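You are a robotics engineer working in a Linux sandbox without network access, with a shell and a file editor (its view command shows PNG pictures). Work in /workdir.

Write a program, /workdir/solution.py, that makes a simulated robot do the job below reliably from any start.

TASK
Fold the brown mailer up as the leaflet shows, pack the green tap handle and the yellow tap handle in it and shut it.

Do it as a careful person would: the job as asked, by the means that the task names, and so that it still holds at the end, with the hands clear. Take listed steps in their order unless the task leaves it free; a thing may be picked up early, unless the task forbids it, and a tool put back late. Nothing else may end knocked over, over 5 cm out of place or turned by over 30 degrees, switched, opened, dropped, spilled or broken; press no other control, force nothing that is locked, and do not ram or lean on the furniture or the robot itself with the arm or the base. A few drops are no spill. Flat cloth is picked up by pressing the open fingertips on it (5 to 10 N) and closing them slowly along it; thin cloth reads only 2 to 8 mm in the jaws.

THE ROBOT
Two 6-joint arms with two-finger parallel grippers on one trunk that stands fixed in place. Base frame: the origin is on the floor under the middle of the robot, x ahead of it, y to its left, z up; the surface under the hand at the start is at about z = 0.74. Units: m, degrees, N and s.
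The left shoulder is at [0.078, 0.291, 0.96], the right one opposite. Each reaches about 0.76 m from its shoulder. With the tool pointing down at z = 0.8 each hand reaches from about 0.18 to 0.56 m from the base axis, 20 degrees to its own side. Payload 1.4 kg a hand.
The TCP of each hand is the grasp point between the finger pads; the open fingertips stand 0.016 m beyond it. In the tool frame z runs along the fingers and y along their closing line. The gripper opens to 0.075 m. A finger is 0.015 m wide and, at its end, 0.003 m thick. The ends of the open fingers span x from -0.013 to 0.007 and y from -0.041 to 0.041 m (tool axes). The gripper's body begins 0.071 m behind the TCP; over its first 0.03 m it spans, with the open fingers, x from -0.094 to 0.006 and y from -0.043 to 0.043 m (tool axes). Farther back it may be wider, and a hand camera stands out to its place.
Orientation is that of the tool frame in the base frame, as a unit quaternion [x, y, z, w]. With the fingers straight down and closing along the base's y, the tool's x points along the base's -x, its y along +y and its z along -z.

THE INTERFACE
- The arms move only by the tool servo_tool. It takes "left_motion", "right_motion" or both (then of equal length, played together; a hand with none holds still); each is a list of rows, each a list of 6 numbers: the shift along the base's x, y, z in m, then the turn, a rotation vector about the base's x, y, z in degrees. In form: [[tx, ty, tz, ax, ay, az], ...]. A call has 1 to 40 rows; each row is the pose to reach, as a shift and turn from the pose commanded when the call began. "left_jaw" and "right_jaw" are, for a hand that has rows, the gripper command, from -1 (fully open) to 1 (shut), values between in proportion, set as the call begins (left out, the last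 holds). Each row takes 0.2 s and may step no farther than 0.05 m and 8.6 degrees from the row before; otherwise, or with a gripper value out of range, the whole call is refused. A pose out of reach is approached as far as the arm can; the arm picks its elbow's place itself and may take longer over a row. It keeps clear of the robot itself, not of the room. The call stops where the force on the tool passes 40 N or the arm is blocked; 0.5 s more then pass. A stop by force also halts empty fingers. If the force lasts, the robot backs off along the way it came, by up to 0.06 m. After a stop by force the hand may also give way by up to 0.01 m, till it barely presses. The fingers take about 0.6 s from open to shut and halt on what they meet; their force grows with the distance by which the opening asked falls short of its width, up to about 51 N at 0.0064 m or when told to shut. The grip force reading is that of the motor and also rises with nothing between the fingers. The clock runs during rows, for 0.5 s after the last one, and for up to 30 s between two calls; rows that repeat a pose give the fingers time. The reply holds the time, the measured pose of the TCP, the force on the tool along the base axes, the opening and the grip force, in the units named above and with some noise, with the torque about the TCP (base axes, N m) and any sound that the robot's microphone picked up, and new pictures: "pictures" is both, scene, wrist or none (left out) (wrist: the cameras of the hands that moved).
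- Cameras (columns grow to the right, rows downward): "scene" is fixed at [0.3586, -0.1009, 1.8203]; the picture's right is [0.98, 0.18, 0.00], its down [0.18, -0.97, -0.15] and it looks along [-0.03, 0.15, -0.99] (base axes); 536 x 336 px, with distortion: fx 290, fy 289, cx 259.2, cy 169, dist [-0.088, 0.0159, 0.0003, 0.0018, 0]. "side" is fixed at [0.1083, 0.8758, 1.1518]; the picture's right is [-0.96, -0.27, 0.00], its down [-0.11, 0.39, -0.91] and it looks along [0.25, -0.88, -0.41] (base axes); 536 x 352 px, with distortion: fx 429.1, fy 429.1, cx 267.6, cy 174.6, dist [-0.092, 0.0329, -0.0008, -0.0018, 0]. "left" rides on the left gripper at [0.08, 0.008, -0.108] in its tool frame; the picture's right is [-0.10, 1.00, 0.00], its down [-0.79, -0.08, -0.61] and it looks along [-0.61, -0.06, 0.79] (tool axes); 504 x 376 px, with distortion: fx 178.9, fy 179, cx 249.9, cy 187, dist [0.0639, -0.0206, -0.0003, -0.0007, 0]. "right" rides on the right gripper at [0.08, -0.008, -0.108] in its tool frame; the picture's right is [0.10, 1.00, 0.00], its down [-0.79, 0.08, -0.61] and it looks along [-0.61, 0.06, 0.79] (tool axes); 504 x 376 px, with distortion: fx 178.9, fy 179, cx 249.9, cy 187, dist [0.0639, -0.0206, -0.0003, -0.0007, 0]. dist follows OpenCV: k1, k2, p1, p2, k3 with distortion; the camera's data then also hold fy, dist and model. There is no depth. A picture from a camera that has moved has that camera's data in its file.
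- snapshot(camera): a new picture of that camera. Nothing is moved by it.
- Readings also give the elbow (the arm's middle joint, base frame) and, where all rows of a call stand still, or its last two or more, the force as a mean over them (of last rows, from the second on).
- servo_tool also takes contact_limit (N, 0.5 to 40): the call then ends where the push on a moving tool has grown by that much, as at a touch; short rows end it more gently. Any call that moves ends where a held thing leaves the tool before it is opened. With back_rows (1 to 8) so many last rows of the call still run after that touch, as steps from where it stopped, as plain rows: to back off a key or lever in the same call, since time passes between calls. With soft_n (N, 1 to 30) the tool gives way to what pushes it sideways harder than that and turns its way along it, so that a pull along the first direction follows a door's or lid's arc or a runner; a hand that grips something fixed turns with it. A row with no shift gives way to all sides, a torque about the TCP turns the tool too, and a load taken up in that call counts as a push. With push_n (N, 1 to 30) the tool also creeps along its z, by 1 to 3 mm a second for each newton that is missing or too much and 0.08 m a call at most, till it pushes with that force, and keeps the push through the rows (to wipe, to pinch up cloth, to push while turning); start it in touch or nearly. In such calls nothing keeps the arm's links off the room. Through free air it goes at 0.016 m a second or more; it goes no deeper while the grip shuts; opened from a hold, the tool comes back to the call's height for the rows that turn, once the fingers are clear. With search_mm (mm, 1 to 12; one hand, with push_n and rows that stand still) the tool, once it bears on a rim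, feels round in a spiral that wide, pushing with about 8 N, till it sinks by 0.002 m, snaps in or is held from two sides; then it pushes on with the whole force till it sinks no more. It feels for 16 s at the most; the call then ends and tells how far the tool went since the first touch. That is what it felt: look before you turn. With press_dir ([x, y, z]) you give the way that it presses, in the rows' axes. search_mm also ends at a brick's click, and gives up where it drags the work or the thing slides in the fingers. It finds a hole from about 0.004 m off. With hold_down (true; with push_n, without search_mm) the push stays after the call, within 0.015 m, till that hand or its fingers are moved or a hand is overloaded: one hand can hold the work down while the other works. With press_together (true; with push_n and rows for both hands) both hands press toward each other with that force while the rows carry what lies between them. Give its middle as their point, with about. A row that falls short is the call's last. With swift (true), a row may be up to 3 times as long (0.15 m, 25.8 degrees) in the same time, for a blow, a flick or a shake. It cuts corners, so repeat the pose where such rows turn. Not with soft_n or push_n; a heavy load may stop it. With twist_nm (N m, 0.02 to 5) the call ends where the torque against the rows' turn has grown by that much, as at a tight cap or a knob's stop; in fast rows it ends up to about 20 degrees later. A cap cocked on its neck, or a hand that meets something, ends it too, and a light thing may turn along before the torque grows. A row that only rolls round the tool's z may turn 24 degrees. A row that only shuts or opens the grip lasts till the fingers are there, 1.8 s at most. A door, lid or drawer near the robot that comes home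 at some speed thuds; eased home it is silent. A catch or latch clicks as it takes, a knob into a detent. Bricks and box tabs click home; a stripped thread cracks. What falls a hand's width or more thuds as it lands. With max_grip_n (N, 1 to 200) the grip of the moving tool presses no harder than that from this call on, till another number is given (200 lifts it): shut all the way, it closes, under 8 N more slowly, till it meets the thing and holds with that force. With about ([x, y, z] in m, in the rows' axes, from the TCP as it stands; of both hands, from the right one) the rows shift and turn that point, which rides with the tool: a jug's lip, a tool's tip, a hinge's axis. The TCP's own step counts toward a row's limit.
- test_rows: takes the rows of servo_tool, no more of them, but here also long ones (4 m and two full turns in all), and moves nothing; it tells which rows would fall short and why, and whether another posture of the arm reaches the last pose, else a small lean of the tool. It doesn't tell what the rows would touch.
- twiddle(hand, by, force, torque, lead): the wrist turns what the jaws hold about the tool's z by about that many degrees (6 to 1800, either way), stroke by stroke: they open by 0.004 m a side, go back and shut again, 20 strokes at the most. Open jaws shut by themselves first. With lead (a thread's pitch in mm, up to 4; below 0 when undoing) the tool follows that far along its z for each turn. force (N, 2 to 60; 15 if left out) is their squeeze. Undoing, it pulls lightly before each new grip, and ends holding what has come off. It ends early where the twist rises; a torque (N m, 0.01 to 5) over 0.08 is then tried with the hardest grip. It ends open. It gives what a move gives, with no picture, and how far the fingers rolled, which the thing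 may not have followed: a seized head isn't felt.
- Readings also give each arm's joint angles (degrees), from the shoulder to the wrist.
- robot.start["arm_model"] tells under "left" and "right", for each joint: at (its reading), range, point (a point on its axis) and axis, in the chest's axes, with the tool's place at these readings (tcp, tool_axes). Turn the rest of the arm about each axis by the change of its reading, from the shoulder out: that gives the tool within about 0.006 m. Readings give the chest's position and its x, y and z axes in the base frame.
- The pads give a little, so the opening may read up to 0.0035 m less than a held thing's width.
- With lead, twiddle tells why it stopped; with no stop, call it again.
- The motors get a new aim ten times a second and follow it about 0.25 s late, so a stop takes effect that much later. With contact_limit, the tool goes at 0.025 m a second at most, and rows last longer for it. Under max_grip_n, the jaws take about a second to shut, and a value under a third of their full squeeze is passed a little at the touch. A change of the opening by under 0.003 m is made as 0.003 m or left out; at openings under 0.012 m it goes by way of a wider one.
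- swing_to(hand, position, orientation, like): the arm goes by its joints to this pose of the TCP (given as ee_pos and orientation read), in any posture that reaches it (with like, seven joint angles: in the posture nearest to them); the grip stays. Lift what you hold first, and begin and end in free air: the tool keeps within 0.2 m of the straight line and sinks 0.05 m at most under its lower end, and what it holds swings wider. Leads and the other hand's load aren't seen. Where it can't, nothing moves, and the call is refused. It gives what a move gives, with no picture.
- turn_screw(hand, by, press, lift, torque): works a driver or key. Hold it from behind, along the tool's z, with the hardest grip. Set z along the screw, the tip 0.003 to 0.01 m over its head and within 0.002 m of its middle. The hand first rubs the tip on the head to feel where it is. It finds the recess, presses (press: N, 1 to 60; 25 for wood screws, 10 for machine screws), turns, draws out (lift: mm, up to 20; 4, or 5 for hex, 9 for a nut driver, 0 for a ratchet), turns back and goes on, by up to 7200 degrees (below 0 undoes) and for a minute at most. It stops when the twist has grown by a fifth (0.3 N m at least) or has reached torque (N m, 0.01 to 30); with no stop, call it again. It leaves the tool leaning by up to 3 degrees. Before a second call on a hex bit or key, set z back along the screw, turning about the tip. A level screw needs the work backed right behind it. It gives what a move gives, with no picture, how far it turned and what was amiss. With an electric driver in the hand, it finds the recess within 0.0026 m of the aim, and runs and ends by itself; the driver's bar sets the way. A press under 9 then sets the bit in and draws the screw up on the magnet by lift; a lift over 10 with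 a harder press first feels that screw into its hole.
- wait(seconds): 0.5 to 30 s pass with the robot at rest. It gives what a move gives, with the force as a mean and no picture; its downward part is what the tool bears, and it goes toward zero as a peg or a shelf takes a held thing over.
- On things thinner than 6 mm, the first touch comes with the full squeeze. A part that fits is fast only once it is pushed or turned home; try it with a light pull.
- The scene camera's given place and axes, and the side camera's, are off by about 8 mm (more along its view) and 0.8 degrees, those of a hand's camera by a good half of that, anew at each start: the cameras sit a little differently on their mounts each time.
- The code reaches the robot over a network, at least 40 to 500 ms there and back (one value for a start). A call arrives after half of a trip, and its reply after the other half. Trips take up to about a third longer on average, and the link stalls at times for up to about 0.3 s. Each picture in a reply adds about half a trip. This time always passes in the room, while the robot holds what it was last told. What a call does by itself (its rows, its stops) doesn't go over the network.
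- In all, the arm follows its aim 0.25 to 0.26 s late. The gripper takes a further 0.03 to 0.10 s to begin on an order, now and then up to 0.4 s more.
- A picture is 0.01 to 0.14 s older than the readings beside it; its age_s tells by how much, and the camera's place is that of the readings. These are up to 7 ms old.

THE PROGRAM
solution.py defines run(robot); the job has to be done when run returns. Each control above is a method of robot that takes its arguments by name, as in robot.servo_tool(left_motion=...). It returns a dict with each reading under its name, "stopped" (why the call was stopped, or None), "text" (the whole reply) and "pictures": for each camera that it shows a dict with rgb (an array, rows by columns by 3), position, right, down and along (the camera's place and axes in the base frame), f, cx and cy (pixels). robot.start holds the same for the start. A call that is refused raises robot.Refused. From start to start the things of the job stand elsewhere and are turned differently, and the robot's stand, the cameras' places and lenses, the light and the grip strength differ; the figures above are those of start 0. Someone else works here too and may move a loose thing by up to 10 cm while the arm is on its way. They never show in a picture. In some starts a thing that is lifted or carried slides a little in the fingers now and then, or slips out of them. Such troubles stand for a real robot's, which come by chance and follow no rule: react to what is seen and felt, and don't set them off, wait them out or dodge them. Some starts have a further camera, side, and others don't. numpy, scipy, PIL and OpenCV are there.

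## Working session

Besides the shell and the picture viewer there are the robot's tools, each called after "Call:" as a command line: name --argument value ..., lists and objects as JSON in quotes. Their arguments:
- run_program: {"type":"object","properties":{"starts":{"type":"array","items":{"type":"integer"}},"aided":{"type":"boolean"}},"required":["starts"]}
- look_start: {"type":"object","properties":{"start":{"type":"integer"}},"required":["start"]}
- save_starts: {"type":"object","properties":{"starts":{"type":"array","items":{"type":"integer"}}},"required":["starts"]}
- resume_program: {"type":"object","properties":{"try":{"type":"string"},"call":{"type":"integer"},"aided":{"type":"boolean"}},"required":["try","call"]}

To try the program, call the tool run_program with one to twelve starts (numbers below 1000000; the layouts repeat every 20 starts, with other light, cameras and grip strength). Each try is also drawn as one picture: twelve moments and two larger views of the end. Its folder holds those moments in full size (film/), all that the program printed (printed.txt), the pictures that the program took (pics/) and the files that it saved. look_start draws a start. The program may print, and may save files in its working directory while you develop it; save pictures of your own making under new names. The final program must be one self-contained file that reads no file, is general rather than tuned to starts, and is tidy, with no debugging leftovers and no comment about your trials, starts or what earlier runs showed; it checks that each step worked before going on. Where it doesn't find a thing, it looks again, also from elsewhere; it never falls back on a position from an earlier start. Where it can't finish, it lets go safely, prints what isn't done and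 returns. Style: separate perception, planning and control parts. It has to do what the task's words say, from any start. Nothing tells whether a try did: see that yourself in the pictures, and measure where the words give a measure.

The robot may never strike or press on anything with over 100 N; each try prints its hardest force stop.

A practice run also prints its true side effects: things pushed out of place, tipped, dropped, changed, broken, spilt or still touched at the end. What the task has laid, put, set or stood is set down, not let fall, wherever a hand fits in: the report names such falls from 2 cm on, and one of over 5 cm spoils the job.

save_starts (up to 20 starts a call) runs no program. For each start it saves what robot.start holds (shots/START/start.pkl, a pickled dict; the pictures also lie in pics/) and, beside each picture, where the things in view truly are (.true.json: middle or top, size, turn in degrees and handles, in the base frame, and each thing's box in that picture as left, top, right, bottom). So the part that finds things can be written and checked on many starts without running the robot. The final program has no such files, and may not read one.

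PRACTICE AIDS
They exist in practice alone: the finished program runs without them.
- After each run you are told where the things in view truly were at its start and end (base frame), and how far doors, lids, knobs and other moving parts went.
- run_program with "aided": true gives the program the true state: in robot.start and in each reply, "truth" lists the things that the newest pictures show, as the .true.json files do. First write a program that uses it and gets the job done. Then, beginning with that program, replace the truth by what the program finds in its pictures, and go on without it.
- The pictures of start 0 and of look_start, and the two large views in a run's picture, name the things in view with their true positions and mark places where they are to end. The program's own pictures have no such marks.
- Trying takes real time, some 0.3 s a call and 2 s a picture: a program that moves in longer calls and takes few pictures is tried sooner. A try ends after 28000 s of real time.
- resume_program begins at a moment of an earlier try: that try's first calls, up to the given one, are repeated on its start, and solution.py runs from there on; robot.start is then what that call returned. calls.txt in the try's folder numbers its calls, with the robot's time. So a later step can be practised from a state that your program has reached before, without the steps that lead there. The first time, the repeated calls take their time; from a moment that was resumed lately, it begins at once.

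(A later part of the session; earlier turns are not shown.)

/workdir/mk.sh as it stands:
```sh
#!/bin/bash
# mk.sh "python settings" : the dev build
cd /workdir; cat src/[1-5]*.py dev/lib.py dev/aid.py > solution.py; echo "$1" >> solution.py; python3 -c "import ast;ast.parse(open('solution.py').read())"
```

Call:
run_program --starts '[500,501,502,503,504,505,506,507,508,509,510,511]' --aided false

```text
start 500: the program ran to its end; ended at 1885 s after 955 calls; force stops 0; side effects: none; picture: runs/113_start500/film.png
truly, at the start (base frame, m): brown mailer middle [0.266, 0.028, 0.741], turned -76.0 degrees; green tap handle middle [0.395, 0.402, 0.749], turned 145.0 degrees; brown mailer inside top [0.27, 0.029, 0.743], turned -76.0 degrees; yellow tap handle middle [0.473, -0.236, 0.749], turned -28.0 degrees; brown mailer right outer wall middle [0.3, -0.102, 0.741], turned to -0.0 degrees (shut 90.0, open 0.0); brown mailer left lid wing middle [0.395, 0.179, 0.741], turned to 0.0 degrees (shut 90.0, open 0.0); brown mailer right back ear middle [0.375, -0.071, 0.741], turned to 0.0 degrees (shut 90.0, open 0.0); brown mailer right wall top middle [0.308, -0.135, 0.741], turned to -0.0 degrees (shut 90.0, open 0.0); brown mailer left back ear middle [0.314, 0.166, 0.741], turned to 0.0 degrees (shut 90.0, open 0.0); brown mailer right inner wall middle [0.317, -0.167, 0.741], turned to -0.0 degrees (shut 90.0, open 0.0); brown mailer right front ear middle [0.219, -0.111, 0.741], turned to -0.0 degrees (shut 90.0, open 0.0); brown mailer back wall middle [0.346, 0.048, 0.741], turned to -0.0 degrees (shut 90.0, open 0.0); brown mailer right lid wing middle [0.452, -0.043, 0.741], turned to 0.0 degrees (shut 90.0, open 0.0); brown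 mailer left wall top middle [0.225, 0.19, 0.741], turned to -0.0 degrees (shut 90.0, open 0.0); brown mailer left outer wall middle [0.233, 0.157, 0.741], turned to -0.0 degrees (shut 90.0, open 0.0); brown mailer left inner wall middle [0.216, 0.222, 0.741], turned to -0.0 degrees (shut 90.0, open 0.0)
truly, at the end (base frame, m): brown mailer middle [0.372, -0.006, 0.741], turned -89.0 degrees; green tap handle middle [0.391, -0.009, 0.752], turned 90.0 degrees; brown mailer inside top [0.376, -0.006, 0.743], turned -89.0 degrees; yellow tap handle middle [0.354, -0.001, 0.752], turned 93.0 degrees
truly, parts that move: brown mailer right outer wall turns from 90 (shut) to 0 (open) degrees: -0 at the start, -0 to 90.4 on the way, 89.6 at the end; brown mailer left lid wing turns from 90 (shut) to 0 (open) degrees: 0 at the start, 0 to 172 on the way, 95.5 at the end; brown mailer right back ear turns from 90 (shut) to 0 (open) degrees: 0 at the start, -27.9 to 162.7 on the way, 89.5 at the end; brown mailer right wall top turns from 90 (shut) to 0 (open) degrees: -0 at the start, -0.1 to 98.6 on the way, 91.9 at the end; brown mailer left back ear turns from 90 (shut) to 0 (open) degrees: 0 at the start, -27.9 to 170 on the way, 89.5 at the end; brown mailer right inner wall turns from 90 (shut) to 0 (open) degrees: -0 at the start, -0.1 to 110.1 on the way, 87.5 at the end; brown mailer right front ear turns from 90 (shut) to 0 (open) degrees: -0 at the start, -7.6 to 168.7 on the way, 89.4 at the end; brown mailer back wall turns from 90 (shut) to 0 (open) degrees: -0 at the start, -0 to 147.1 on the way, 91.2 at the end
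The mailer is folded, packed and shut.

start 501: the program ran to its end; ended at 2130 s after 998 calls; force stops 0; side effects: none; picture: runs/113_start501/film.png
truly, at the start (base frame, m): brown mailer middle [0.283, -0.032, 0.741], turned -88.0 degrees; green tap handle middle [0.378, 0.335, 0.749], turned -87.0 degrees; brown mailer inside top [0.287, -0.032, 0.743], turned -88.0 degrees; yellow tap handle middle [0.343, -0.287, 0.749], turned -179.0 degrees; brown mailer left wall top middle [0.279, 0.136, 0.741], turned to -0.0 degrees (shut 90.0, open 0.0); brown mailer left outer wall middle [0.28, 0.102, 0.741], turned to -0.0 degrees (shut 90.0, open 0.0); brown mailer left inner wall middle [0.278, 0.169, 0.741], turned to -0.0 degrees (shut 90.0, open 0.0); brown mailer right front ear middle [0.206, -0.156, 0.741], turned to -0.0 degrees (shut 90.0, open 0.0); brown mailer right outer wall middle [0.287, -0.166, 0.741], turned to -0.0 degrees (shut 90.0, open 0.0); brown mailer left back ear middle [0.36, 0.093, 0.741], turned to 0.0 degrees (shut 90.0, open 0.0); brown mailer front wall middle [0.202, -0.034, 0.741], turned to 0.0 degrees (shut 90.0, open 0.0); brown mailer right wall top middle [0.288, -0.2, 0.741], turned to -0.0 degrees (shut 90.0, open 0.0); brown mailer left front ear middle [0.199, 0.088, 0.741], turned to -0.0 degrees (shut 90.0, open 0.0); brown mailer right back ear middle [0.367, -0.152, 0.741], turned to 0.0 degrees (shut 90.0, open 0.0); brown mailer right inner wall middle [0.289, -0.232, 0.741], turned to -0.0 degrees (shut 90.0, open 0.0); brown mailer back wall middle [0.365, -0.029, 0.741], turned to -0.0 degrees (shut 90.0, open 0.0)
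truly, at the end (base frame, m): brown mailer middle [0.353, 0.01, 0.741], turned -87.0 degrees; green tap handle middle [0.377, 0.008, 0.752], turned -89.0 degrees; brown mailer inside top [0.357, 0.01, 0.743], turned -87.0 degrees; yellow tap handle middle [0.338, 0.004, 0.752], turned -89.0 degrees
truly, parts that move: brown mailer left wall top turns from 90 (shut) to 0 (open) degrees: -0 at the start, -0 to 99.4 on the way, 90.3 at the end; brown mailer left outer wall turns from 90 (shut) to 0 (open) degrees: -0 at the start, -0 to 90.4 on the way, 89.5 at the end; brown mailer left inner wall turns from 90 (shut) to 0 (open) degrees: -0 at the start, -0 to 109.9 on the way, 89.1 at the end; brown mailer right front ear turns from 90 (shut) to 0 (open) degrees: -0 at the start, -6.2 to 164.6 on the way, 89.4 at the end; brown mailer right outer wall turns from 90 (shut) to 0 (open) degrees: -0 at the start, -0 to 90.4 on the way, 89.5 at the end; brown mailer left back ear turns from 90 (shut) to 0 (open) degrees: 0 at the start, -19.9 to 165.3 on the way, 89.5 at the end; brown mailer front wall turns from 90 (shut) to 0 (open) degrees: 0 at the start, 0 to 138 on the way, 89.2 at the end; brown mailer right wall top turns from 90 (shut) to 0 (open) degrees: -0 at the start, -0.1 to 99.6 on the way, 90.1 at the end
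Try 1 to square the blank up: the mailer does not follow the fingertips.
The mailer is folded, packed and shut.

start 502: the program ran to its end; ended at 1788 s after 945 calls; force stops 0; side effects: none; picture: runs/113_start502/film.png
truly, at the start (base frame, m): brown mailer middle [0.292, 0.077, 0.741], turned -116.0 degrees; green tap handle middle [0.539, 0.387, 0.749], turned -50.0 degrees; brown mailer inside top [0.295, 0.075, 0.743], turned -116.0 degrees; yellow tap handle middle [0.473, -0.218, 0.749], turned -40.0 degrees; brown mailer left inner wall middle [0.378, 0.258, 0.741], turned to -0.0 degrees (shut 90.0, open 0.0); brown mailer left front ear middle [0.272, 0.222, 0.741], turned to -0.0 degrees (shut 90.0, open 0.0); brown mailer left wall top middle [0.364, 0.228, 0.741], turned to -0.0 degrees (shut 90.0, open 0.0); brown mailer right lid wing middle [0.389, -0.096, 0.741], turned to 0.0 degrees (shut 90.0, open 0.0); brown mailer left outer wall middle [0.349, 0.198, 0.741], turned to -0.0 degrees (shut 90.0, open 0.0); brown mailer right inner wall middle [0.205, -0.104, 0.741], turned to -0.0 degrees (shut 90.0, open 0.0)
truly, at the end (base frame, m): brown mailer middle [0.355, -0.003, 0.741], turned -90.0 degrees; green tap handle middle [0.372, -0.003, 0.752], turned -91.0 degrees; brown mailer inside top [0.359, -0.003, 0.743], turned -90.0 degrees; yellow tap handle middle [0.334, -0.004, 0.752], turned 83.0 degrees
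truly, parts that move: brown mailer left inner wall turns from 90 (shut) to 0 (open) degrees: -0 at the start, -0.6 to 110.4 on the way, 88.8 at the end; brown mailer left front ear turns from 90 (shut) to 0 (open) degrees: -0 at the start, -17.3 to 169.5 on the way, 89.4 at the end; brown mailer left wall top turns from 90 (shut) to 0 (open) degrees: -0 at the start, -0.1 to 99.8 on the way, 90.6 at the end; brown mailer right lid wing turns from 90 (shut) to 0 (open) degrees: 0 at the start, 0 to 172 on the way, 95.3 at the end; brown mailer left outer wall turns from 90 (shut) to 0 (open) degrees: -0 at the start, -0 to 90.4 on the way, 89.5 at the end; brown mailer right inner wall turns from 90 (shut) to 0 (open) degrees: -0 at the start, -0.1 to 111.7 on the way, 89.4 at the end; brown mailer left back ear turns from 90 (shut) to 0 (open) degrees: 0 at the start, -27.9 to 166.7 on the way, 89.5 at the end; brown mailer front wall turns from 90 (shut) to 0 (open) degrees: 0 at the start, 0 to 143 on the way, 89.2 at the end
The mailer is folded, packed and shut.

start 503: the program ran to its end; ended at 1807 s after 866 calls; force stops 0; side effects: none; picture: runs/113_start503/film.png
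truly, at the start (base frame, m): brown mailer middle [0.368, 0.042, 0.741], turned -90.0 degrees; green tap handle middle [0.475, 0.423, 0.749], turned -91.0 degrees; brown mailer inside top [0.372, 0.042, 0.743], turned -90.0 degrees; yellow tap handle middle [0.566, -0.192, 0.749], turned -173.0 degrees; brown mailer left outer wall middle [0.368, 0.176, 0.741], turned to -0.0 degrees (shut 90.0, open 0.0); brown mailer left wall top middle [0.368, 0.21, 0.741], turned to -0.0 degrees (shut 90.0, open 0.0); brown mailer left inner wall middle [0.368, 0.243, 0.741], turned to -0.0 degrees (shut 90.0, open 0.0); brown mailer left front ear middle [0.287, 0.165, 0.741], turned to -0.0 degrees (shut 90.0, open 0.0); brown mailer left back ear middle [0.449, 0.165, 0.741], turned to 0.0 degrees (shut 90.0, open 0.0); brown mailer front wall middle [0.286, 0.042, 0.741], turned to 0.0 degrees (shut 90.0, open 0.0); brown mailer back wall middle [0.45, 0.042, 0.741], turned to -0.0 degrees (shut 90.0, open 0.0); brown mailer left lid wing middle [0.531, 0.157, 0.741], turned to 0.0 degrees (shut 90.0, open 0.0); brown mailer lid middle [0.531, 0.042, 0.741], turned to -0.0 degrees (shut 90.0, open 0.0); brown mailer right front ear middle [0.288, -0.08, 0.741], turned to -0.0 degrees (shut 90.0, open 0.0); brown mailer right outer wall middle [0.368, -0.092, 0.741], turned to -0.0 degrees (shut 90.0, open 0.0); brown mailer right back ear middle [0.449, -0.08, 0.741], turned to 0.0 degrees (shut 90.0, open 0.0)
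truly, at the end (base frame, m): brown mailer middle [0.358, 0.006, 0.741], turned -86.0 degrees; green tap handle middle [0.378, 0.007, 0.752], turned -86.0 degrees; brown mailer inside top [0.362, 0.006, 0.743], turned -86.0 degrees; yellow tap handle middle [0.34, 0.005, 0.752], turned -89.0 degrees
truly, parts that move: brown mailer left outer wall turns from 90 (shut) to 0 (open) degrees: -0 at the start, -0 to 90.4 on the way, 89.5 at the end; brown mailer left wall top turns from 90 (shut) to 0 (open) degrees: -0 at the start, -0 to 98.2 on the way, 90.6 at the end; brown mailer left inner wall turns from 90 (shut) to 0 (open) degrees: -0 at the start, -0 to 111.1 on the way, 88.7 at the end; brown mailer left front ear turns from 90 (shut) to 0 (open) degrees: -0 at the start, -13.4 to 171.9 on the way, 89.4 at the end; brown mailer left back ear turns from 90 (shut) to 0 (open) degrees: 0 at the start, -25.1 to 162.6 on the way, 89.5 at the end; brown mailer front wall turns from 90 (shut) to 0 (open) degrees: 0 at the start, 0 to 141.4 on the way, 89.2 at the end; brown mailer back wall turns from 90 (shut) to 0 (open) degrees: -0 at the start, -0 to 145.8 on the way, 91.2 at the end; brown mailer left lid wing turns from 90 (shut) to 0 (open) degrees: 0 at the start, 0 to 172 on the way, 95.8 at the end
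The mailer is folded, packed and shut.

start 504: the program ran to its end; ended at 1612 s after 950 calls; force stops 0; side effects: none; picture: runs/113_start504/film.png
truly, at the start (base frame, m): brown mailer middle [0.332, 0.04, 0.741], turned -73.0 degrees; green tap handle middle [0.463, 0.34, 0.749], turned 37.0 degrees; brown mailer inside top [0.336, 0.041, 0.743], turned -73.0 degrees; yellow tap handle middle [0.452, -0.186, 0.749], turned 13.0 degrees; brown mailer front wall middle [0.254, 0.016, 0.741], turned to 0.0 degrees (shut 90.0, open 0.0); brown mailer right front ear middle [0.291, -0.101, 0.741], turned to -0.0 degrees (shut 90.0, open 0.0); brown mailer right outer wall middle [0.371, -0.088, 0.741], turned to -0.0 degrees (shut 90.0, open 0.0); brown mailer right wall top middle [0.381, -0.12, 0.741], turned to -0.0 degrees (shut 90.0, open 0.0); brown mailer right inner wall middle [0.391, -0.152, 0.741], turned to -0.0 degrees (shut 90.0, open 0.0); brown mailer back wall middle [0.41, 0.064, 0.741], turned to -0.0 degrees (shut 90.0, open 0.0); brown mailer left front ear middle [0.219, 0.134, 0.741], turned to -0.0 degrees (shut 90.0, open 0.0); brown mailer right back ear middle [0.445, -0.053, 0.741], turned to 0.0 degrees (shut 90.0, open 0.0); brown mailer left outer wall middle [0.292, 0.168, 0.741], turned to -0.0 degrees (shut 90.0, open 0.0); brown mailer left wall top middle [0.283, 0.201, 0.741], turned to -0.0 degrees (shut 90.0, open 0.0); brown mailer left back ear middle [0.373, 0.181, 0.741], turned to 0.0 degrees (shut 90.0, open 0.0); brown mailer lid middle [0.487, 0.088, 0.741], turned to -0.0 degrees (shut 90.0, open 0.0)
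truly, at the end (base frame, m): brown mailer middle [0.349, 0.002, 0.741], turned -89.0 degrees; green tap handle middle [0.368, 0.004, 0.752], turned -90.0 degrees; brown mailer inside top [0.353, 0.002, 0.743], turned -89.0 degrees; yellow tap handle middle [0.33, 0.001, 0.752], turned 86.0 degrees
truly, parts that move: brown mailer front wall turns from 90 (shut) to 0 (open) degrees: 0 at the start, 0 to 136.3 on the way, 89.2 at the end; brown mailer right front ear turns from 90 (shut) to 0 (open) degrees: -0 at the start, -3.2 to 166 on the way, 89.4 at the end; brown mailer right outer wall turns from 90 (shut) to 0 (open) degrees: -0 at the start, -0 to 90.4 on the way, 89.5 at the end; brown mailer right wall top turns from 90 (shut) to 0 (open) degrees: -0 at the start, -0.1 to 98.7 on the way, 90.7 at the end; brown mailer right inner wall turns from 90 (shut) to 0 (open) degrees: -0 at the start, -0.1 to 112.7 on the way, 88.6 at the end; brown mailer back wall turns from 90 (shut) to 0 (open) degrees: -0 at the start, -0 to 146.4 on the way, 91.2 at the end; brown mailer left front ear turns from 90 (shut) to 0 (open) degrees: -0 at the start, -3.2 to 169.1 on the way, 89.4 at the end; brown mailer right back ear turns from 90 (shut) to 0 (open) degrees: 0 at the start, -27.5 to 162.8 on the way, 89.5 at the end
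Try 1 to pack the handles: the green handle has slipped out of the fingers.
Try 2 to pack the handles: the right fingers did not get hold of the yellow handle.
The mailer is folded, packed and shut.

start 505: the program ran to its end; ended at 1822 s after 957 calls; force stops 0; side effects: none; picture: runs/113_start505/film.png
truly, at the start (base frame, m): brown mailer middle [0.272, 0.016, 0.741], turned -91.0 degrees; green tap handle middle [0.482, 0.293, 0.749], turned -106.0 degrees; brown mailer inside top [0.276, 0.016, 0.743], turned -91.0 degrees; yellow tap handle middle [0.277, -0.461, 0.749], turned -99.0 degrees; brown mailer left inner wall middle [0.275, 0.216, 0.741], turned to -0.0 degrees (shut 90.0, open 0.0); brown mailer left wall top middle [0.274, 0.183, 0.741], turned to -0.0 degrees (shut 90.0, open 0.0); brown mailer right inner wall middle [0.269, -0.185, 0.741], turned to -0.0 degrees (shut 90.0, open 0.0); brown mailer left outer wall middle [0.274, 0.15, 0.741], turned to -0.0 degrees (shut 90.0, open 0.0); brown mailer left front ear middle [0.193, 0.139, 0.741], turned to -0.0 degrees (shut 90.0, open 0.0); brown mailer left back ear middle [0.354, 0.137, 0.741], turned to 0.0 degrees (shut 90.0, open 0.0); brown mailer right wall top middle [0.27, -0.152, 0.741], turned to -0.0 degrees (shut 90.0, open 0.0); brown mailer left lid wing middle [0.436, 0.128, 0.741], turned to 0.0 degrees (shut 90.0, open 0.0); brown mailer right outer wall middle [0.27, -0.118, 0.741], turned to -0.0 degrees (shut 90.0, open 0.0); brown mailer right front ear middle [0.19, -0.106, 0.741], turned to -0.0 degrees (shut 90.0, open 0.0)
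truly, at the end (base frame, m): brown mailer middle [0.371, -0.002, 0.741], turned -89.0 degrees; green tap handle middle [0.391, -0.004, 0.752], turned -90.0 degrees; brown mailer inside top [0.375, -0.002, 0.743], turned -89.0 degrees; yellow tap handle middle [0.354, -0.006, 0.752], turned 89.0 degrees
truly, parts that move: brown mailer left inner wall turns from 90 (shut) to 0 (open) degrees: -0 at the start, -0 to 110.7 on the way, 88.3 at the end; brown mailer left wall top turns from 90 (shut) to 0 (open) degrees: -0 at the start, -0.1 to 99.5 on the way, 91 at the end; brown mailer right inner wall turns from 90 (shut) to 0 (open) degrees: -0 at the start, -0.1 to 111 on the way, 89.2 at the end; brown mailer left outer wall turns from 90 (shut) to 0 (open) degrees: -0 at the start, -0 to 90.4 on the way, 89.5 at the end; brown mailer left front ear turns from 90 (shut) to 0 (open) degrees: -0 at the start, -5.1 to 168.7 on the way, 89.4 at the end; brown mailer left back ear turns from 90 (shut) to 0 (open) degrees: 0 at the start, -26.5 to 168.5 on the way, 89.5 at the end; brown mailer right wall top turns from 90 (shut) to 0 (open) degrees: -0 at the start, -0.1 to 99.5 on the way, 90.2 at the end; brown mailer left lid wing turns from 90 (shut) to 0 (open) degrees: 0 at the start, -0.1 to 172 on the way, 94.7 at the end
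The mailer is folded, packed and shut.

start 506: the program ran to its end; ended at 966 s after 499 calls; force stops 6, the hardest at 56 N; side effects: none; picture: runs/113_start506/film.png
truly, at the start (base frame, m): brown mailer middle [0.267, -0.107, 0.741], turned -93.0 degrees; green tap handle middle [0.508, 0.257, 0.749], turned 135.0 degrees; brown mailer inside top [0.271, -0.107, 0.743], turned -93.0 degrees; yellow tap handle middle [0.408, -0.404, 0.749], turned -19.0 degrees; brown mailer left inner wall middle [0.279, 0.094, 0.741], turned to -0.0 degrees (shut 90.0, open 0.0); brown mailer left wall top middle [0.277, 0.061, 0.741], turned to -0.0 degrees (shut 90.0, open 0.0); brown mailer left back ear middle [0.355, 0.011, 0.741], turned to 0.0 degrees (shut 90.0, open 0.0); brown mailer left outer wall middle [0.275, 0.027, 0.741], turned to -0.0 degrees (shut 90.0, open 0.0); brown mailer left lid wing middle [0.436, -0.002, 0.741], turned to 0.0 degrees (shut 90.0, open 0.0); brown mailer left front ear middle [0.194, 0.02, 0.741], turned to -0.0 degrees (shut 90.0, open 0.0); brown mailer right back ear middle [0.341, -0.234, 0.741], turned to 0.0 degrees (shut 90.0, open 0.0); brown mailer right outer wall middle [0.26, -0.241, 0.741], turned to -0.0 degrees (shut 90.0, open 0.0); brown mailer right wall top middle [0.258, -0.275, 0.741], turned to -0.0 degrees (shut 90.0, open 0.0); brown mailer right inner wall middle [0.256, -0.307, 0.741], turned to -0.0 degrees (shut 90.0, open 0.0); brown mailer right lid wing middle [0.423, -0.23, 0.741], turned to 0.0 degrees (shut 90.0, open 0.0); brown mailer back wall middle [0.35, -0.112, 0.741], turned to -0.0 degrees (shut 90.0, open 0.0)
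truly, at the end (base frame, m): brown mailer middle [0.43, -0.018, 0.741], turned -90.0 degrees; green tap handle middle [0.421, 0.403, 0.749], turned 178.0 degrees; brown mailer inside top [0.434, -0.018, 0.743], turned -90.0 degrees; yellow tap handle middle [0.338, -0.379, 0.749], turned -22.0 degrees; brown mailer right inner wall middle [0.432, -0.218, 0.742], turned to 0.0 degrees (shut 90.0, open 0.0); brown mailer left inner wall middle [0.429, 0.183, 0.742], turned to 0.0 degrees (shut 90.0, open 0.0); brown mailer right wall top middle [0.431, -0.186, 0.742], turned to -0.0 degrees (shut 90.0, open 0.0)
truly, parts that move: brown mailer left inner wall turns from 90 (shut) to 0 (open) degrees: -0 at the start, -0 to 0.1 on the way, 0 at the end; brown mailer left wall top turns from 90 (shut) to 0 (open) degrees: -0 at the start, -0.1 to -0 on the way, -0.1 at the end; brown mailer left back ear turns from 90 (shut) to 0 (open) degrees: 0 at the start, -26.2 to 167.9 on the way, 88.9 at the end; brown mailer left outer wall turns from 90 (shut) to 0 (open) degrees: -0 at the start, -0 to 0.2 on the way, 0 at the end; brown mailer left lid wing turns from 90 (shut) to 0 (open) degrees: 0 at the start, -0.1 to 0.1 on the way, 0.1 at the end; brown mailer left front ear turns from 90 (shut) to 0 (open) degrees: -0 at the start, -0 to 0.1 on the way, 0.1 at the end; brown mailer right back ear turns from 90 (shut) to 0 (open) degrees: 0 at the start, -26.2 to 170.3 on the way, 88.3 at the end; brown mailer right outer wall turns from 90 (shut) to 0 (open) degrees: -0 at the start, -0 to 0.1 on the way, 0 at the end
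Try 1 to lay the handles aside: the right fingers did not get hold of the yellow handle.
Try 1 to raise the front wall: a move ended early: stopped in row 4 (right hand): the force on the tool passed its limit at 54 N (the readings are from after the stop); the commanded pose is now the measured one.
Try 2 to raise the front wall: a move ended early: stopped in row 4 (right hand): the force on the tool passed its limit at 52 N (the readings are from after the stop); the commanded pose is now the measured one.
Try 3 to raise the front wall: a move ended early: stopped in row 4 (right hand): the force on the tool passed its limit at 55 N (the readings are from after the stop); the commanded pose is now the measured one.
Try 4 to raise the front wall: a move ended early: stopped in row 4 (right hand): the force on the tool passed its limit at 50 N (the readings are from after the stop); the commanded pose is now the measured one.
Try 5 to raise the front wall: a move ended early: stopped in row 4 (right hand): the force on the tool passed its limit at 48 N (the readings are from after the stop); the commanded pose is now the measured one.
Try 6 to raise the front wall: a move ended early: stopped in row 4 (right hand): the force on the tool passed its limit at 56 N (the readings are from after the stop); the commanded pose is now the measured one.
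Not done: raise the front wall; fold its ears in; roll the left wall in; roll the right wall in; pack the handles; fold the tuck flap; fold the wings; shut the lid.

start 507: the program ran to its end; ended at 1708 s after 933 calls; force stops 0; side effects: none; picture: runs/113_start507/film.png
truly, at the start (base frame, m): brown mailer middle [0.278, 0.008, 0.741], turned -64.0 degrees; green tap handle middle [0.486, 0.276, 0.749], turned -171.0 degrees; brown mailer inside top [0.282, 0.01, 0.743], turned -64.0 degrees; yellow tap handle middle [0.276, -0.399, 0.749], turned 7.0 degrees; brown mailer right inner wall middle [0.365, -0.173, 0.741], turned to -0.0 degrees (shut 90.0, open 0.0); brown mailer back wall middle [0.352, 0.043, 0.741], turned to -0.0 degrees (shut 90.0, open 0.0); brown mailer left back ear middle [0.298, 0.153, 0.741], turned to 0.0 degrees (shut 90.0, open 0.0); brown mailer right wall top middle [0.351, -0.143, 0.741], turned to -0.0 degrees (shut 90.0, open 0.0); brown mailer right outer wall middle [0.336, -0.113, 0.741], turned to -0.0 degrees (shut 90.0, open 0.0); brown mailer lid middle [0.425, 0.078, 0.741], turned to -0.0 degrees (shut 90.0, open 0.0); brown mailer left lid wing middle [0.375, 0.181, 0.741], turned to 0.0 degrees (shut 90.0, open 0.0); brown mailer right front ear middle [0.259, -0.137, 0.741], turned to -0.0 degrees (shut 90.0, open 0.0); brown mailer left outer wall middle [0.22, 0.129, 0.741], turned to -0.0 degrees (shut 90.0, open 0.0); brown mailer left wall top middle [0.206, 0.159, 0.741], turned to -0.0 degrees (shut 90.0, open 0.0); brown mailer right back ear middle [0.404, -0.068, 0.741], turned to 0.0 degrees (shut 90.0, open 0.0); brown mailer left inner wall middle [0.191, 0.189,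 0.741], turned to -0.0 degrees (shut 90.0, open 0.0)
truly, at the end (base frame, m): brown mailer middle [0.359, 0.001, 0.741], turned -88.0 degrees; green tap handle middle [0.38, 0.001, 0.752], turned 92.0 degrees; brown mailer inside top [0.363, 0.001, 0.743], turned -88.0 degrees; yellow tap handle middle [0.34, 0.0, 0.752], turned 92.0 degrees
truly, parts that move: brown mailer right inner wall turns from 90 (shut) to 0 (open) degrees: -0 at the start, -0.1 to 110.5 on the way, 88.8 at the end; brown mailer back wall turns from 90 (shut) to 0 (open) degrees: -0 at the start, -0.1 to 147.1 on the way, 91.2 at the end; brown mailer left back ear turns from 90 (shut) to 0 (open) degrees: 0 at the start, -27.9 to 164.4 on the way, 89.5 at the end; brown mailer right wall top turns from 90 (shut) to 0 (open) degrees: -0 at the start, -0.1 to 99.7 on the way, 90.6 at the end; brown mailer right outer wall turns from 90 (shut) to 0 (open) degrees: -0 at the start, -0 to 90.4 on the way, 89.5 at the end; brown mailer lid turns from 90 (shut) to 0 (open) degrees: -0 at the start, -72.5 to 91.4 on the way, 91.4 at the end; brown mailer left lid wing turns from 90 (shut) to 0 (open) degrees: 0 at the start, 0 to 172 on the way, 95.1 at the end; brown mailer right front ear turns from 90 (shut) to 0 (open) degrees: -0 at the start, -2.5 to 170.3 on the way, 89.5 at the end
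Try 1 to lay the handles aside: the green handle has slipped out of the fingers.
The mailer is folded, packed and shut.

start 508: the program ran to its end; ended at 1592 s after 927 calls; force stops 0; side effects: none; picture: runs/113_start508/film.png
truly, at the start (base frame, m): brown mailer middle [0.266, -0.018, 0.741], turned -105.0 degrees; green tap handle middle [0.432, 0.332, 0.749], turned -152.0 degrees; brown mailer inside top [0.27, -0.019, 0.743], turned -105.0 degrees; yellow tap handle middle [0.372, -0.281, 0.749], turned -135.0 degrees; brown mailer left front ear middle [0.218, 0.12, 0.741], turned to -0.0 degrees (shut 90.0, open 0.0); brown mailer left outer wall middle [0.299, 0.111, 0.741], turned to -0.0 degrees (shut 90.0, open 0.0); brown mailer left wall top middle [0.308, 0.144, 0.741], turned to -0.0 degrees (shut 90.0, open 0.0); brown mailer left inner wall middle [0.316, 0.176, 0.741], turned to -0.0 degrees (shut 90.0, open 0.0); brown mailer front wall middle [0.187, 0.002, 0.741], turned to 0.0 degrees (shut 90.0, open 0.0); brown mailer left back ear middle [0.374, 0.08, 0.741], turned to 0.0 degrees (shut 90.0, open 0.0); brown mailer back wall middle [0.345, -0.039, 0.741], turned to -0.0 degrees (shut 90.0, open 0.0); brown mailer left lid wing middle [0.452, 0.051, 0.741], turned to 0.0 degrees (shut 90.0, open 0.0); brown mailer right inner wall middle [0.215, -0.213, 0.741], turned to -0.0 degrees (shut 90.0, open 0.0); brown mailer lid middle [0.423, -0.059, 0.741], turned to -0.0 degrees (shut 90.0, open 0.0); brown mailer right front ear middle [0.157, -0.117, 0.741], turned to -0.0 degrees (shut 90.0, open 0.0); brown mailer right wall top middle [0.223, -0.181, 0.741], turned to -0.0 degrees (shut 90.0, open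 0.0)
truly, at the end (base frame, m): brown mailer middle [0.368, 0.002, 0.741], turned -89.0 degrees; green tap handle middle [0.39, -0.001, 0.752], turned 90.0 degrees; brown mailer inside top [0.372, 0.002, 0.743], turned -89.0 degrees; yellow tap handle middle [0.353, 0.0, 0.752], turned -86.0 degrees
truly, parts that move: brown mailer left front ear turns from 90 (shut) to 0 (open) degrees: -0 at the start, -12 to 170.2 on the way, 89.4 at the end; brown mailer left outer wall turns from 90 (shut) to 0 (open) degrees: -0 at the start, -0 to 90.4 on the way, 89.5 at the end; brown mailer left wall top turns from 90 (shut) to 0 (open) degrees: -0 at the start, -0.1 to 99 on the way, 89.9 at the end; brown mailer left inner wall turns from 90 (shut) to 0 (open) degrees: -0 at the start, -1.5 to 110.8 on the way, 89.4 at the end; brown mailer front wall turns from 90 (shut) to 0 (open) degrees: 0 at the start, 0 to 140.7 on the way, 89.2 at the end; brown mailer left back ear turns from 90 (shut) to 0 (open) degrees: 0 at the start, -25.4 to 166.4 on the way, 89.5 at the end; brown mailer back wall turns from 90 (shut) to 0 (open) degrees: -0 at the start, -0 to 145.8 on the way, 91.2 at the end; brown mailer left lid wing turns from 90 (shut) to 0 (open) degrees: 0 at the start, 0 to 172 on the way, 93.3 at the end
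The mailer is folded, packed and shut.

start 509: the program ran to its end; ended at 1572 s after 927 calls; force stops 0; side effects: none; picture: runs/113_start509/film.png
truly, at the start (base frame, m): brown mailer middle [0.4, -0.143, 0.741], turned -84.0 degrees; green tap handle middle [0.442, 0.267, 0.749], turned 107.0 degrees; brown mailer inside top [0.404, -0.143, 0.743], turned -84.0 degrees; yellow tap handle middle [0.455, -0.455, 0.749], turned 28.0 degrees; brown mailer right inner wall middle [0.422, -0.343, 0.741], turned to -0.0 degrees (shut 90.0, open 0.0); brown mailer right wall top middle [0.418, -0.31, 0.741], turned to -0.0 degrees (shut 90.0, open 0.0); brown mailer right front ear middle [0.333, -0.273, 0.741], turned to -0.0 degrees (shut 90.0, open 0.0); brown mailer left inner wall middle [0.379, 0.057, 0.741], turned to -0.0 degrees (shut 90.0, open 0.0); brown mailer right outer wall middle [0.414, -0.276, 0.741], turned to -0.0 degrees (shut 90.0, open 0.0); brown mailer left wall top middle [0.382, 0.024, 0.741], turned to -0.0 degrees (shut 90.0, open 0.0)
truly, at the end (base frame, m): brown mailer middle [0.366, -0.007, 0.741], turned -91.0 degrees; green tap handle middle [0.389, -0.006, 0.752], turned -91.0 degrees; brown mailer inside top [0.37, -0.007, 0.743], turned -91.0 degrees; yellow tap handle middle [0.348, -0.01, 0.752], turned 89.0 degrees
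truly, parts that move: brown mailer right inner wall turns from 90 (shut) to 0 (open) degrees: -0 at the start, -0 to 110.8 on the way, 89.2 at the end; brown mailer right wall top turns from 90 (shut) to 0 (open) degrees: -0 at the start, -0 to 100 on the way, 90.1 at the end; brown mailer right front ear turns from 90 (shut) to 0 (open) degrees: -0 at the start, -4.4 to 170.3 on the way, 89.4 at the end; brown mailer left inner wall turns from 90 (shut) to 0 (open) degrees: -0 at the start, -0.6 to 110.3 on the way, 89.2 at the end; brown mailer right outer wall turns from 90 (shut) to 0 (open) degrees: -0 at the start, -0 to 90.4 on the way, 89.5 at the end; brown mailer left wall top turns from 90 (shut) to 0 (open) degrees: -0 at the start, -0 to 99.7 on the way, 90.1 at the end; brown mailer right back ear turns from 90 (shut) to 0 (open) degrees: 0 at the start, -23.9 to 164.5 on the way, 89.5 at the end; brown mailer front wall turns from 90 (shut) to 0 (open) degrees: 0 at the start, 0 to 137 on the way, 89.2 at the end
The mailer is folded, packed and shut.

start 510: the program ran to its end; ended at 2254 s after 1184 calls; force stops 0; side effects: none; picture: runs/113_start510/film.png
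truly, at the start (base frame, m): brown mailer middle [0.512, -0.14, 0.741], turned 118.0 degrees; green tap handle middle [0.699, 0.298, 0.749], turned -130.0 degrees; brown mailer inside top [0.508, -0.142, 0.743], turned 118.0 degrees; yellow tap handle middle [0.397, -0.43, 0.749], turned -70.0 degrees; brown mailer tuck flap middle [0.3, -0.251, 0.741], turned to -0.0 degrees (shut 90.0, open 0.0); brown mailer lid middle [0.368, -0.215, 0.741], turned to -0.0 degrees (shut 90.0, open 0.0); brown mailer left lid wing middle [0.421, -0.316, 0.741], turned to 0.0 degrees (shut 90.0, open 0.0); brown mailer right lid wing middle [0.315, -0.114, 0.741], turned to 0.0 degrees (shut 90.0, open 0.0); brown mailer back wall middle [0.439, -0.178, 0.741], turned to -0.0 degrees (shut 90.0, open 0.0); brown mailer left back ear middle [0.497, -0.286, 0.741], turned to 0.0 degrees (shut 90.0, open 0.0); brown mailer right back ear middle [0.384, -0.069, 0.741], turned to 0.0 degrees (shut 90.0, open 0.0); brown mailer left outer wall middle [0.574, -0.259, 0.741], turned to -0.0 degrees (shut 90.0, open 0.0); brown mailer right outer wall middle [0.45, -0.021, 0.741], turned to -0.0 degrees (shut 90.0, open 0.0); brown mailer left wall top middle [0.59, -0.289, 0.741], turned to -0.0 degrees (shut 90.0, open 0.0); brown mailer right wall top middle [0.434, 0.009, 0.741], turned to -0.0 degrees (shut 90.0, open 0.0); brown mailer left inner wall middle [0.605, -0.318, 0.741], turned to -0.0 degrees (shut 90.0, open 0.0)
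truly, at the end (base frame, m): brown mailer middle [0.364, -0.013, 0.741], turned -91.0 degrees; green tap handle middle [0.383, -0.013, 0.752], turned 88.0 degrees; brown mailer inside top [0.368, -0.013, 0.743], turned -91.0 degrees; yellow tap handle middle [0.345, -0.016, 0.752], turned 90.0 degrees
truly, parts that move: brown mailer tuck flap turns from 90 (shut) to 0 (open) degrees: -0 at the start, -6.6 to 115.9 on the way, 88.1 at the end; brown mailer lid turns from 90 (shut) to 0 (open) degrees: -0 at the start, -71.3 to 91.4 on the way, 91.4 at the end; brown mailer left lid wing turns from 90 (shut) to 0 (open) degrees: 0 at the start, 0 to 172 on the way, 94.5 at the end; brown mailer right lid wing turns from 90 (shut) to 0 (open) degrees: 0 at the start, 0 to 172 on the way, 95.6 at the end; brown mailer back wall turns from 90 (shut) to 0 (open) degrees: -0 at the start, -0 to 147.4 on the way, 91.2 at the end; brown mailer left back ear turns from 90 (shut) to 0 (open) degrees: 0 at the start, -29.6 to 165.6 on the way, 89.5 at the end; brown mailer right back ear turns from 90 (shut) to 0 (open) degrees: 0 at the start, -29.6 to 165.2 on the way, 89.5 at the end; brown mailer left outer wall turns from 90 (shut) to 0 (open) degrees: -0 at the start, -0 to 90.4 on the way, 89.6 at the end
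The mailer is folded, packed and shut.

start 511: the program ran to its end; ended at 1543 s after 900 calls; force stops 0; side effects: none; picture: runs/113_start511/film.png
truly, at the start (base frame, m): brown mailer middle [0.333, -0.03, 0.741], turned -84.0 degrees; green tap handle middle [0.492, 0.27, 0.749], turned -9.0 degrees; brown mailer inside top [0.337, -0.03, 0.743], turned -84.0 degrees; yellow tap handle middle [0.394, -0.401, 0.749], turned -142.0 degrees; brown mailer left outer wall middle [0.319, 0.103, 0.741], turned to -0.0 degrees (shut 90.0, open 0.0); brown mailer left wall top middle [0.316, 0.137, 0.741], turned to -0.0 degrees (shut 90.0, open 0.0); brown mailer left front ear middle [0.241, 0.083, 0.741], turned to -0.0 degrees (shut 90.0, open 0.0); brown mailer left inner wall middle [0.313, 0.17, 0.741], turned to -0.0 degrees (shut 90.0, open 0.0); brown mailer left back ear middle [0.401, 0.1, 0.741], turned to 0.0 degrees (shut 90.0, open 0.0); brown mailer front wall middle [0.252, -0.039, 0.741], turned to 0.0 degrees (shut 90.0, open 0.0); brown mailer back wall middle [0.415, -0.022, 0.741], turned to -0.0 degrees (shut 90.0, open 0.0); brown mailer right front ear middle [0.266, -0.16, 0.741], turned to -0.0 degrees (shut 90.0, open 0.0); brown mailer left lid wing middle [0.483, 0.1, 0.741], turned to 0.0 degrees (shut 90.0, open 0.0); brown mailer right outer wall middle [0.347, -0.163, 0.741], turned to -0.0 degrees (shut 90.0, open 0.0); brown mailer right wall top middle [0.351, -0.197, 0.741], turned to -0.0 degrees (shut 90.0, open 0.0); brown mailer right inner wall middle [0.354, -0.23, 0.741], turned to -0.0 degrees (shut 90.0, open 0.0)
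truly, at the end (base frame, m): brown mailer middle [0.354, -0.009, 0.741], turned -91.0 degrees; green tap handle middle [0.375, -0.012, 0.752], turned -92.0 degrees; brown mailer inside top [0.358, -0.009, 0.743], turned -91.0 degrees; yellow tap handle middle [0.338, -0.008, 0.752], turned -95.0 degrees
truly, parts that move: brown mailer left outer wall turns from 90 (shut) to 0 (open) degrees: -0 at the start, -0 to 90.4 on the way, 89.5 at the end; brown mailer left wall top turns from 90 (shut) to 0 (open) degrees: -0 at the start, -0.1 to 99.8 on the way, 91.3 at the end; brown mailer left front ear turns from 90 (shut) to 0 (open) degrees: -0 at the start, -1.7 to 171 on the way, 89.4 at the end; brown mailer left inner wall turns from 90 (shut) to 0 (open) degrees: -0 at the start, -0.7 to 111.7 on the way, 88 at the end; brown mailer left back ear turns from 90 (shut) to 0 (open) degrees: 0 at the start, -26.4 to 169.5 on the way, 89.5 at the end; brown mailer front wall turns from 90 (shut) to 0 (open) degrees: 0 at the start, 0 to 135.3 on the way, 89.2 at the end; brown mailer back wall turns from 90 (shut) to 0 (open) degrees: -0 at the start, -0 to 146.2 on the way, 91.2 at the end; brown mailer right front ear turns from 90 (shut) to 0 (open) degrees: -0 at the start, -1.7 to 167.5 on the way, 89.4 at the end
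The mailer is folded, packed and shut.
```

View /workdir/runs/113_start506/film.png

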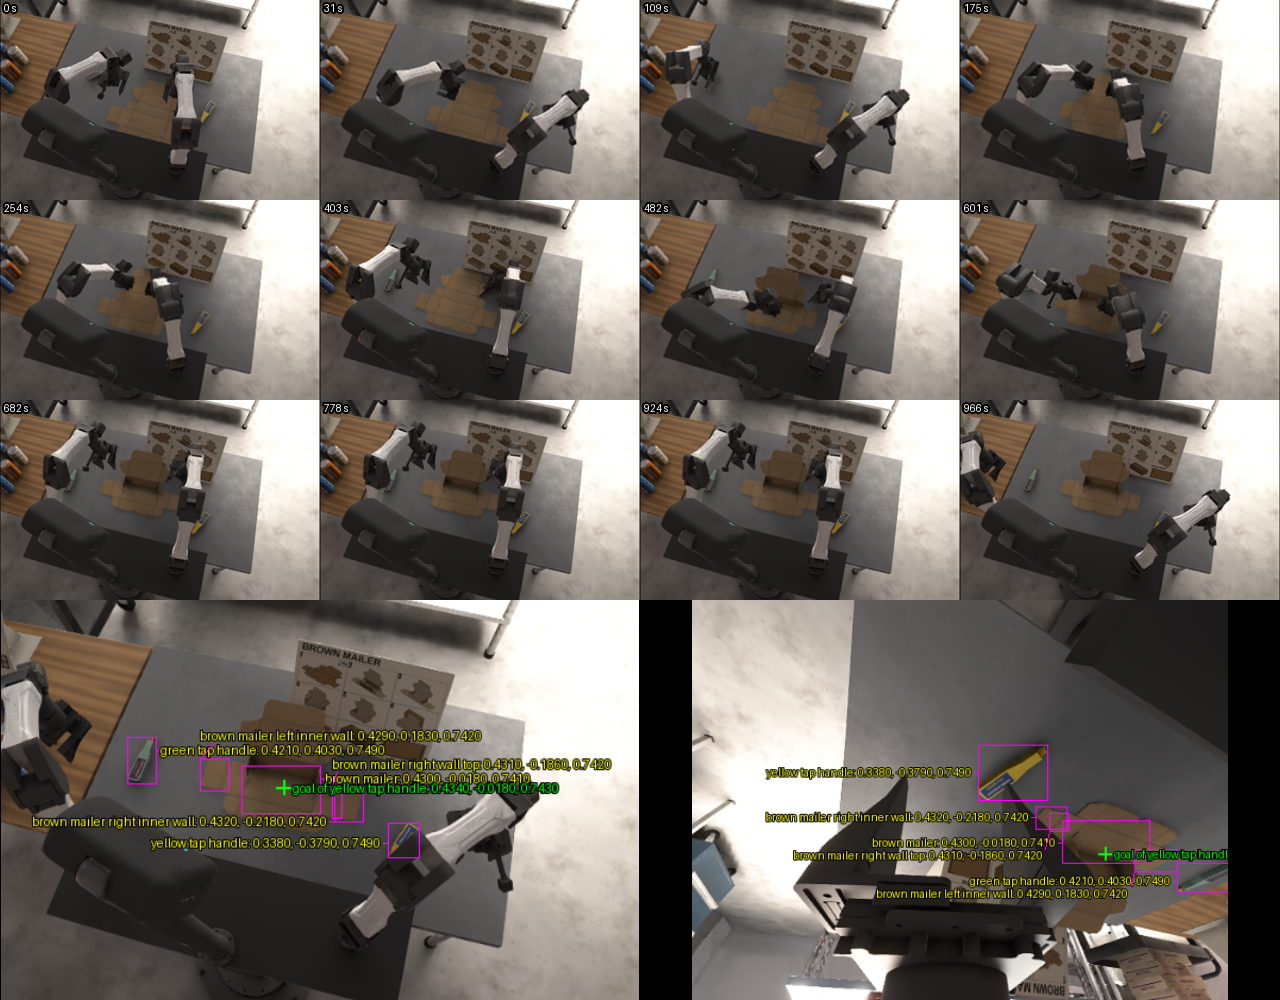

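```bash
cd /workdir; ls runs/113_start506 | head; grep -n -i "stop" runs/113_start506/calls.txt | head; sed -n 375,425p runs/113_start506/calls.txt | cut -c1-150; ls runs/113_start506/pics | tail -50 | tr '\n' ' '; cat dev/pc.py
```

```text
calls.txt
film
film.png
pics
printed.txt
solution.py
375 705.4 s servo_tool
376 707.6 s servo_tool
377 708.4 s swing_to
378 710.9 s servo_tool
379 711.7 s swing_to
380 717.0 s servo_tool
381 721.5 s servo_tool
382 725.4 s servo_tool
383 729.1 s servo_tool
384 729.2 s snapshot
385 729.4 s snapshot
386 729.6 s snapshot
387 736.5 s servo_tool
388 738.1 s servo_tool
389 739.5 s servo_tool
390 741.2 s servo_tool
391 742.6 s servo_tool
392 745.5 s servo_tool
393 745.6 s snapshot
394 745.8 s snapshot
395 746.0 s snapshot
396 750.9 s servo_tool
397 752.3 s servo_tool
398 753.5 s servo_tool
399 754.6 s servo_tool
400 756.8 s servo_tool
401 757.6 s swing_to
402 760.1 s servo_tool
403 760.9 s swing_to
404 766.2 s servo_tool
405 770.5 s servo_tool
406 774.4 s servo_tool
407 778.1 s servo_tool
408 778.2 s snapshot
409 778.4 s snapshot
410 778.6 s snapshot
411 785.9 s servo_tool
412 787.5 s servo_tool
413 789.0 s servo_tool
414 791.8 s servo_tool
415 791.9 s snapshot
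416 792.1 s snapshot
417 792.3 s snapshot
418 797.6 s servo_tool
419 799.0 s servo_tool
420 800.3 s servo_tool
421 801.3 s servo_tool
422 803.6 s servo_tool
423 804.4 s swing_to
424 806.8 s servo_tool
425 807.7 s swing_to
433_right.json 433_right.png 446_scene.json 446_scene.png 447_left.json 447_left.png 448_right.json 448_right.png 453_scene.json 453_scene.png 454_left.json 454_left.png 455_right.json 455_right.png 468_scene.json 468_scene.png 469_left.json 469_left.png 470_right.json 470_right.png 477_scene.json 477_scene.png 478_left.json 478_left.png 479_right.json 479_right.png 492_scene.json 492_scene.png 493_left.json 493_left.png 494_right.json 494_right.png 501_scene.json 501_scene.png 502_left.json 502_left.png 503_right.json 503_right.png 516_scene.json 516_scene.png 517_left.json 517_left.png 518_right.json 518_right.png 525_scene.json 525_scene.png 526_left.json 526_left.png 527_right.json 527_right.png import sys,glob,cv2,numpy as np
def pics(run):
    d='/workdir/runs/'+run
    calls=[int(l.split()[0]) for l in open(d+'/calls.txt') if 'snapshot' in l]
    fs=sorted((f for f in glob.glob(d+'/pics/*.png') if not f.split('/')[-1].startswith('000')),key=lambda f:int(f.split('/')[-1].split('_')[0]))
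    return dict(zip(calls[len(calls)-len(fs):],fs))
if __name__=='__main__':
    ims=[]
    for a in sys.argv[1:]:
        run,cs=a.split(':');P=pics(run)
        for c in cs.split(','):
            im=cv2.imread(P[int(c)]);im=cv2.resize(im,(504,376));cv2.putText(im,run[-3:]+' '+c,(5,20),0,.6,(0,0,255),2);ims.append(im)
    cols=3;rows=(len(ims)+2)//3;W=np.zeros((376*rows,504*cols,3),np.uint8)
    for k,i in enumerate(ims): W[376*(k//3):376*(k//3+1),504*(k%3):504*(k%3+1)]=i
    cv2.imwrite('/workdir/v/s.png',W)
```

```bash
cd /workdir; ./mk.sh "UNTIL=7;TRIES=2;TRACE=();PEEK=()"
```

```text
(no output)
```

Call:
run_program --starts '[506]' --aided true

```text
start 506: the program ran to its end; ended at 801 s after 427 calls; force stops 0; side effects: none; picture: runs/114_start506/film.png
truly, at the start (base frame, m): brown mailer middle [0.267, -0.107, 0.741], turned -93.0 degrees; green tap handle middle [0.508, 0.257, 0.749], turned 135.0 degrees; brown mailer inside top [0.271, -0.107, 0.743], turned -93.0 degrees; yellow tap handle middle [0.408, -0.404, 0.749], turned -19.0 degrees; brown mailer left inner wall middle [0.279, 0.094, 0.741], turned to -0.0 degrees (shut 90.0, open 0.0); brown mailer left wall top middle [0.277, 0.061, 0.741], turned to -0.0 degrees (shut 90.0, open 0.0); brown mailer left back ear middle [0.355, 0.011, 0.741], turned to 0.0 degrees (shut 90.0, open 0.0); brown mailer left outer wall middle [0.275, 0.027, 0.741], turned to -0.0 degrees (shut 90.0, open 0.0); brown mailer left lid wing middle [0.436, -0.002, 0.741], turned to 0.0 degrees (shut 90.0, open 0.0); brown mailer left front ear middle [0.194, 0.02, 0.741], turned to -0.0 degrees (shut 90.0, open 0.0); brown mailer right back ear middle [0.341, -0.234, 0.741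], turned to 0.0 degrees (shut 90.0, open 0.0); brown mailer right outer wall middle [0.26, -0.241, 0.741], turned to -0.0 degrees (shut 90.0, open 0.0); brown mailer right wall top middle [0.258, -0.275, 0.741], turned to -0.0 degrees (shut 90.0, open 0.0); brown mailer right inner wall middle [0.256, -0.307, 0.741], turned to -0.0 degrees (shut 90.0, open 0.0); brown mailer right lid wing middle [0.423, -0.23, 0.741], turned to 0.0 degrees (shut 90.0, open 0.0); brown mailer back wall middle [0.35, -0.112, 0.741], turned to -0.0 degrees (shut 90.0, open 0.0)
truly, at the end (base frame, m): brown mailer middle [0.431, -0.037, 0.741], turned -87.0 degrees; green tap handle middle [0.42, 0.403, 0.749], turned 179.0 degrees; brown mailer inside top [0.435, -0.036, 0.743], turned -87.0 degrees; yellow tap handle middle [0.397, -0.421, 0.749], turned -2.0 degrees; brown mailer left lid wing middle [0.536, 0.083, 0.829], turned to 0.1 degrees (shut 90.0, open 0.0); brown mailer right lid wing middle [0.542, -0.144, 0.836], turned to 22.6 degrees (shut 90.0, open 0.0); brown mailer left back ear middle [0.466, 0.066, 0.776], turned to 88.2 degrees (shut 90.0, open 0.0); brown mailer right back ear middle [0.475, -0.136, 0.776], turned to 87.4 degrees (shut 90.0, open 0.0); brown mailer right front ear middle [0.379, -0.162, 0.77], turned to -1.2 degrees (shut 90.0, open 0.0); brown mailer right wall top middle [0.439, -0.204, 0.742], turned to -0.0 degrees (shut 90.0, open 0.0); brown mailer right inner wall middle [0.44, -0.237, 0.742], turned to 0.0 degrees (shut 90.0, open 0.0); brown mailer right outer wall middle [0.437, -0.171, 0.742], turned to 0.1 degrees (shut 90.0, open 0.0); brown mailer left wall top middle [0.423, 0.131, 0.742], turned to -0.1 degrees (shut 90.0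, open 0.0); brown mailer left front ear middle [0.368, 0.083, 0.77], turned to -1.2 degrees (shut 90.0, open 0.0); brown mailer left inner wall middle [0.422, 0.164, 0.742], turned to 0.0 degrees (shut 90.0, open 0.0); brown mailer left outer wall middle [0.425, 0.097, 0.742], turned to 0.0 degrees (shut 90.0, open 0.0)
truly, parts that move: brown mailer left inner wall turns from 90 (shut) to 0 (open) degrees: -0 at the start, -0 to 0.1 on the way, 0 at the end; brown mailer left wall top turns from 90 (shut) to 0 (open) degrees: -0 at the start, -0.1 to -0 on the way, -0.1 at the end; brown mailer left back ear turns from 90 (shut) to 0 (open) degrees: 0 at the start, -27.6 to 168 on the way, 88.2 at the end; brown mailer left outer wall turns from 90 (shut) to 0 (open) degrees: -0 at the start, -0 to 2.3 on the way, 0 at the end; brown mailer left lid wing turns from 90 (shut) to 0 (open) degrees: 0 at the start, 0 to 0.1 on the way, 0.1 at the end; brown mailer left front ear turns from 90 (shut) to 0 (open) degrees: -0 at the start, -10.4 to 0.2 on the way, -1.2 at the end; brown mailer right back ear turns from 90 (shut) to 0 (open) degrees: 0 at the start, -27.6 to 165.5 on the way, 87.4 at the end; brown mailer right outer wall turns from 90 (shut) to 0 (open) degrees: -0 at the start, -0 to 2.2 on the way, 0.1 at the end
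END t 800.5
```

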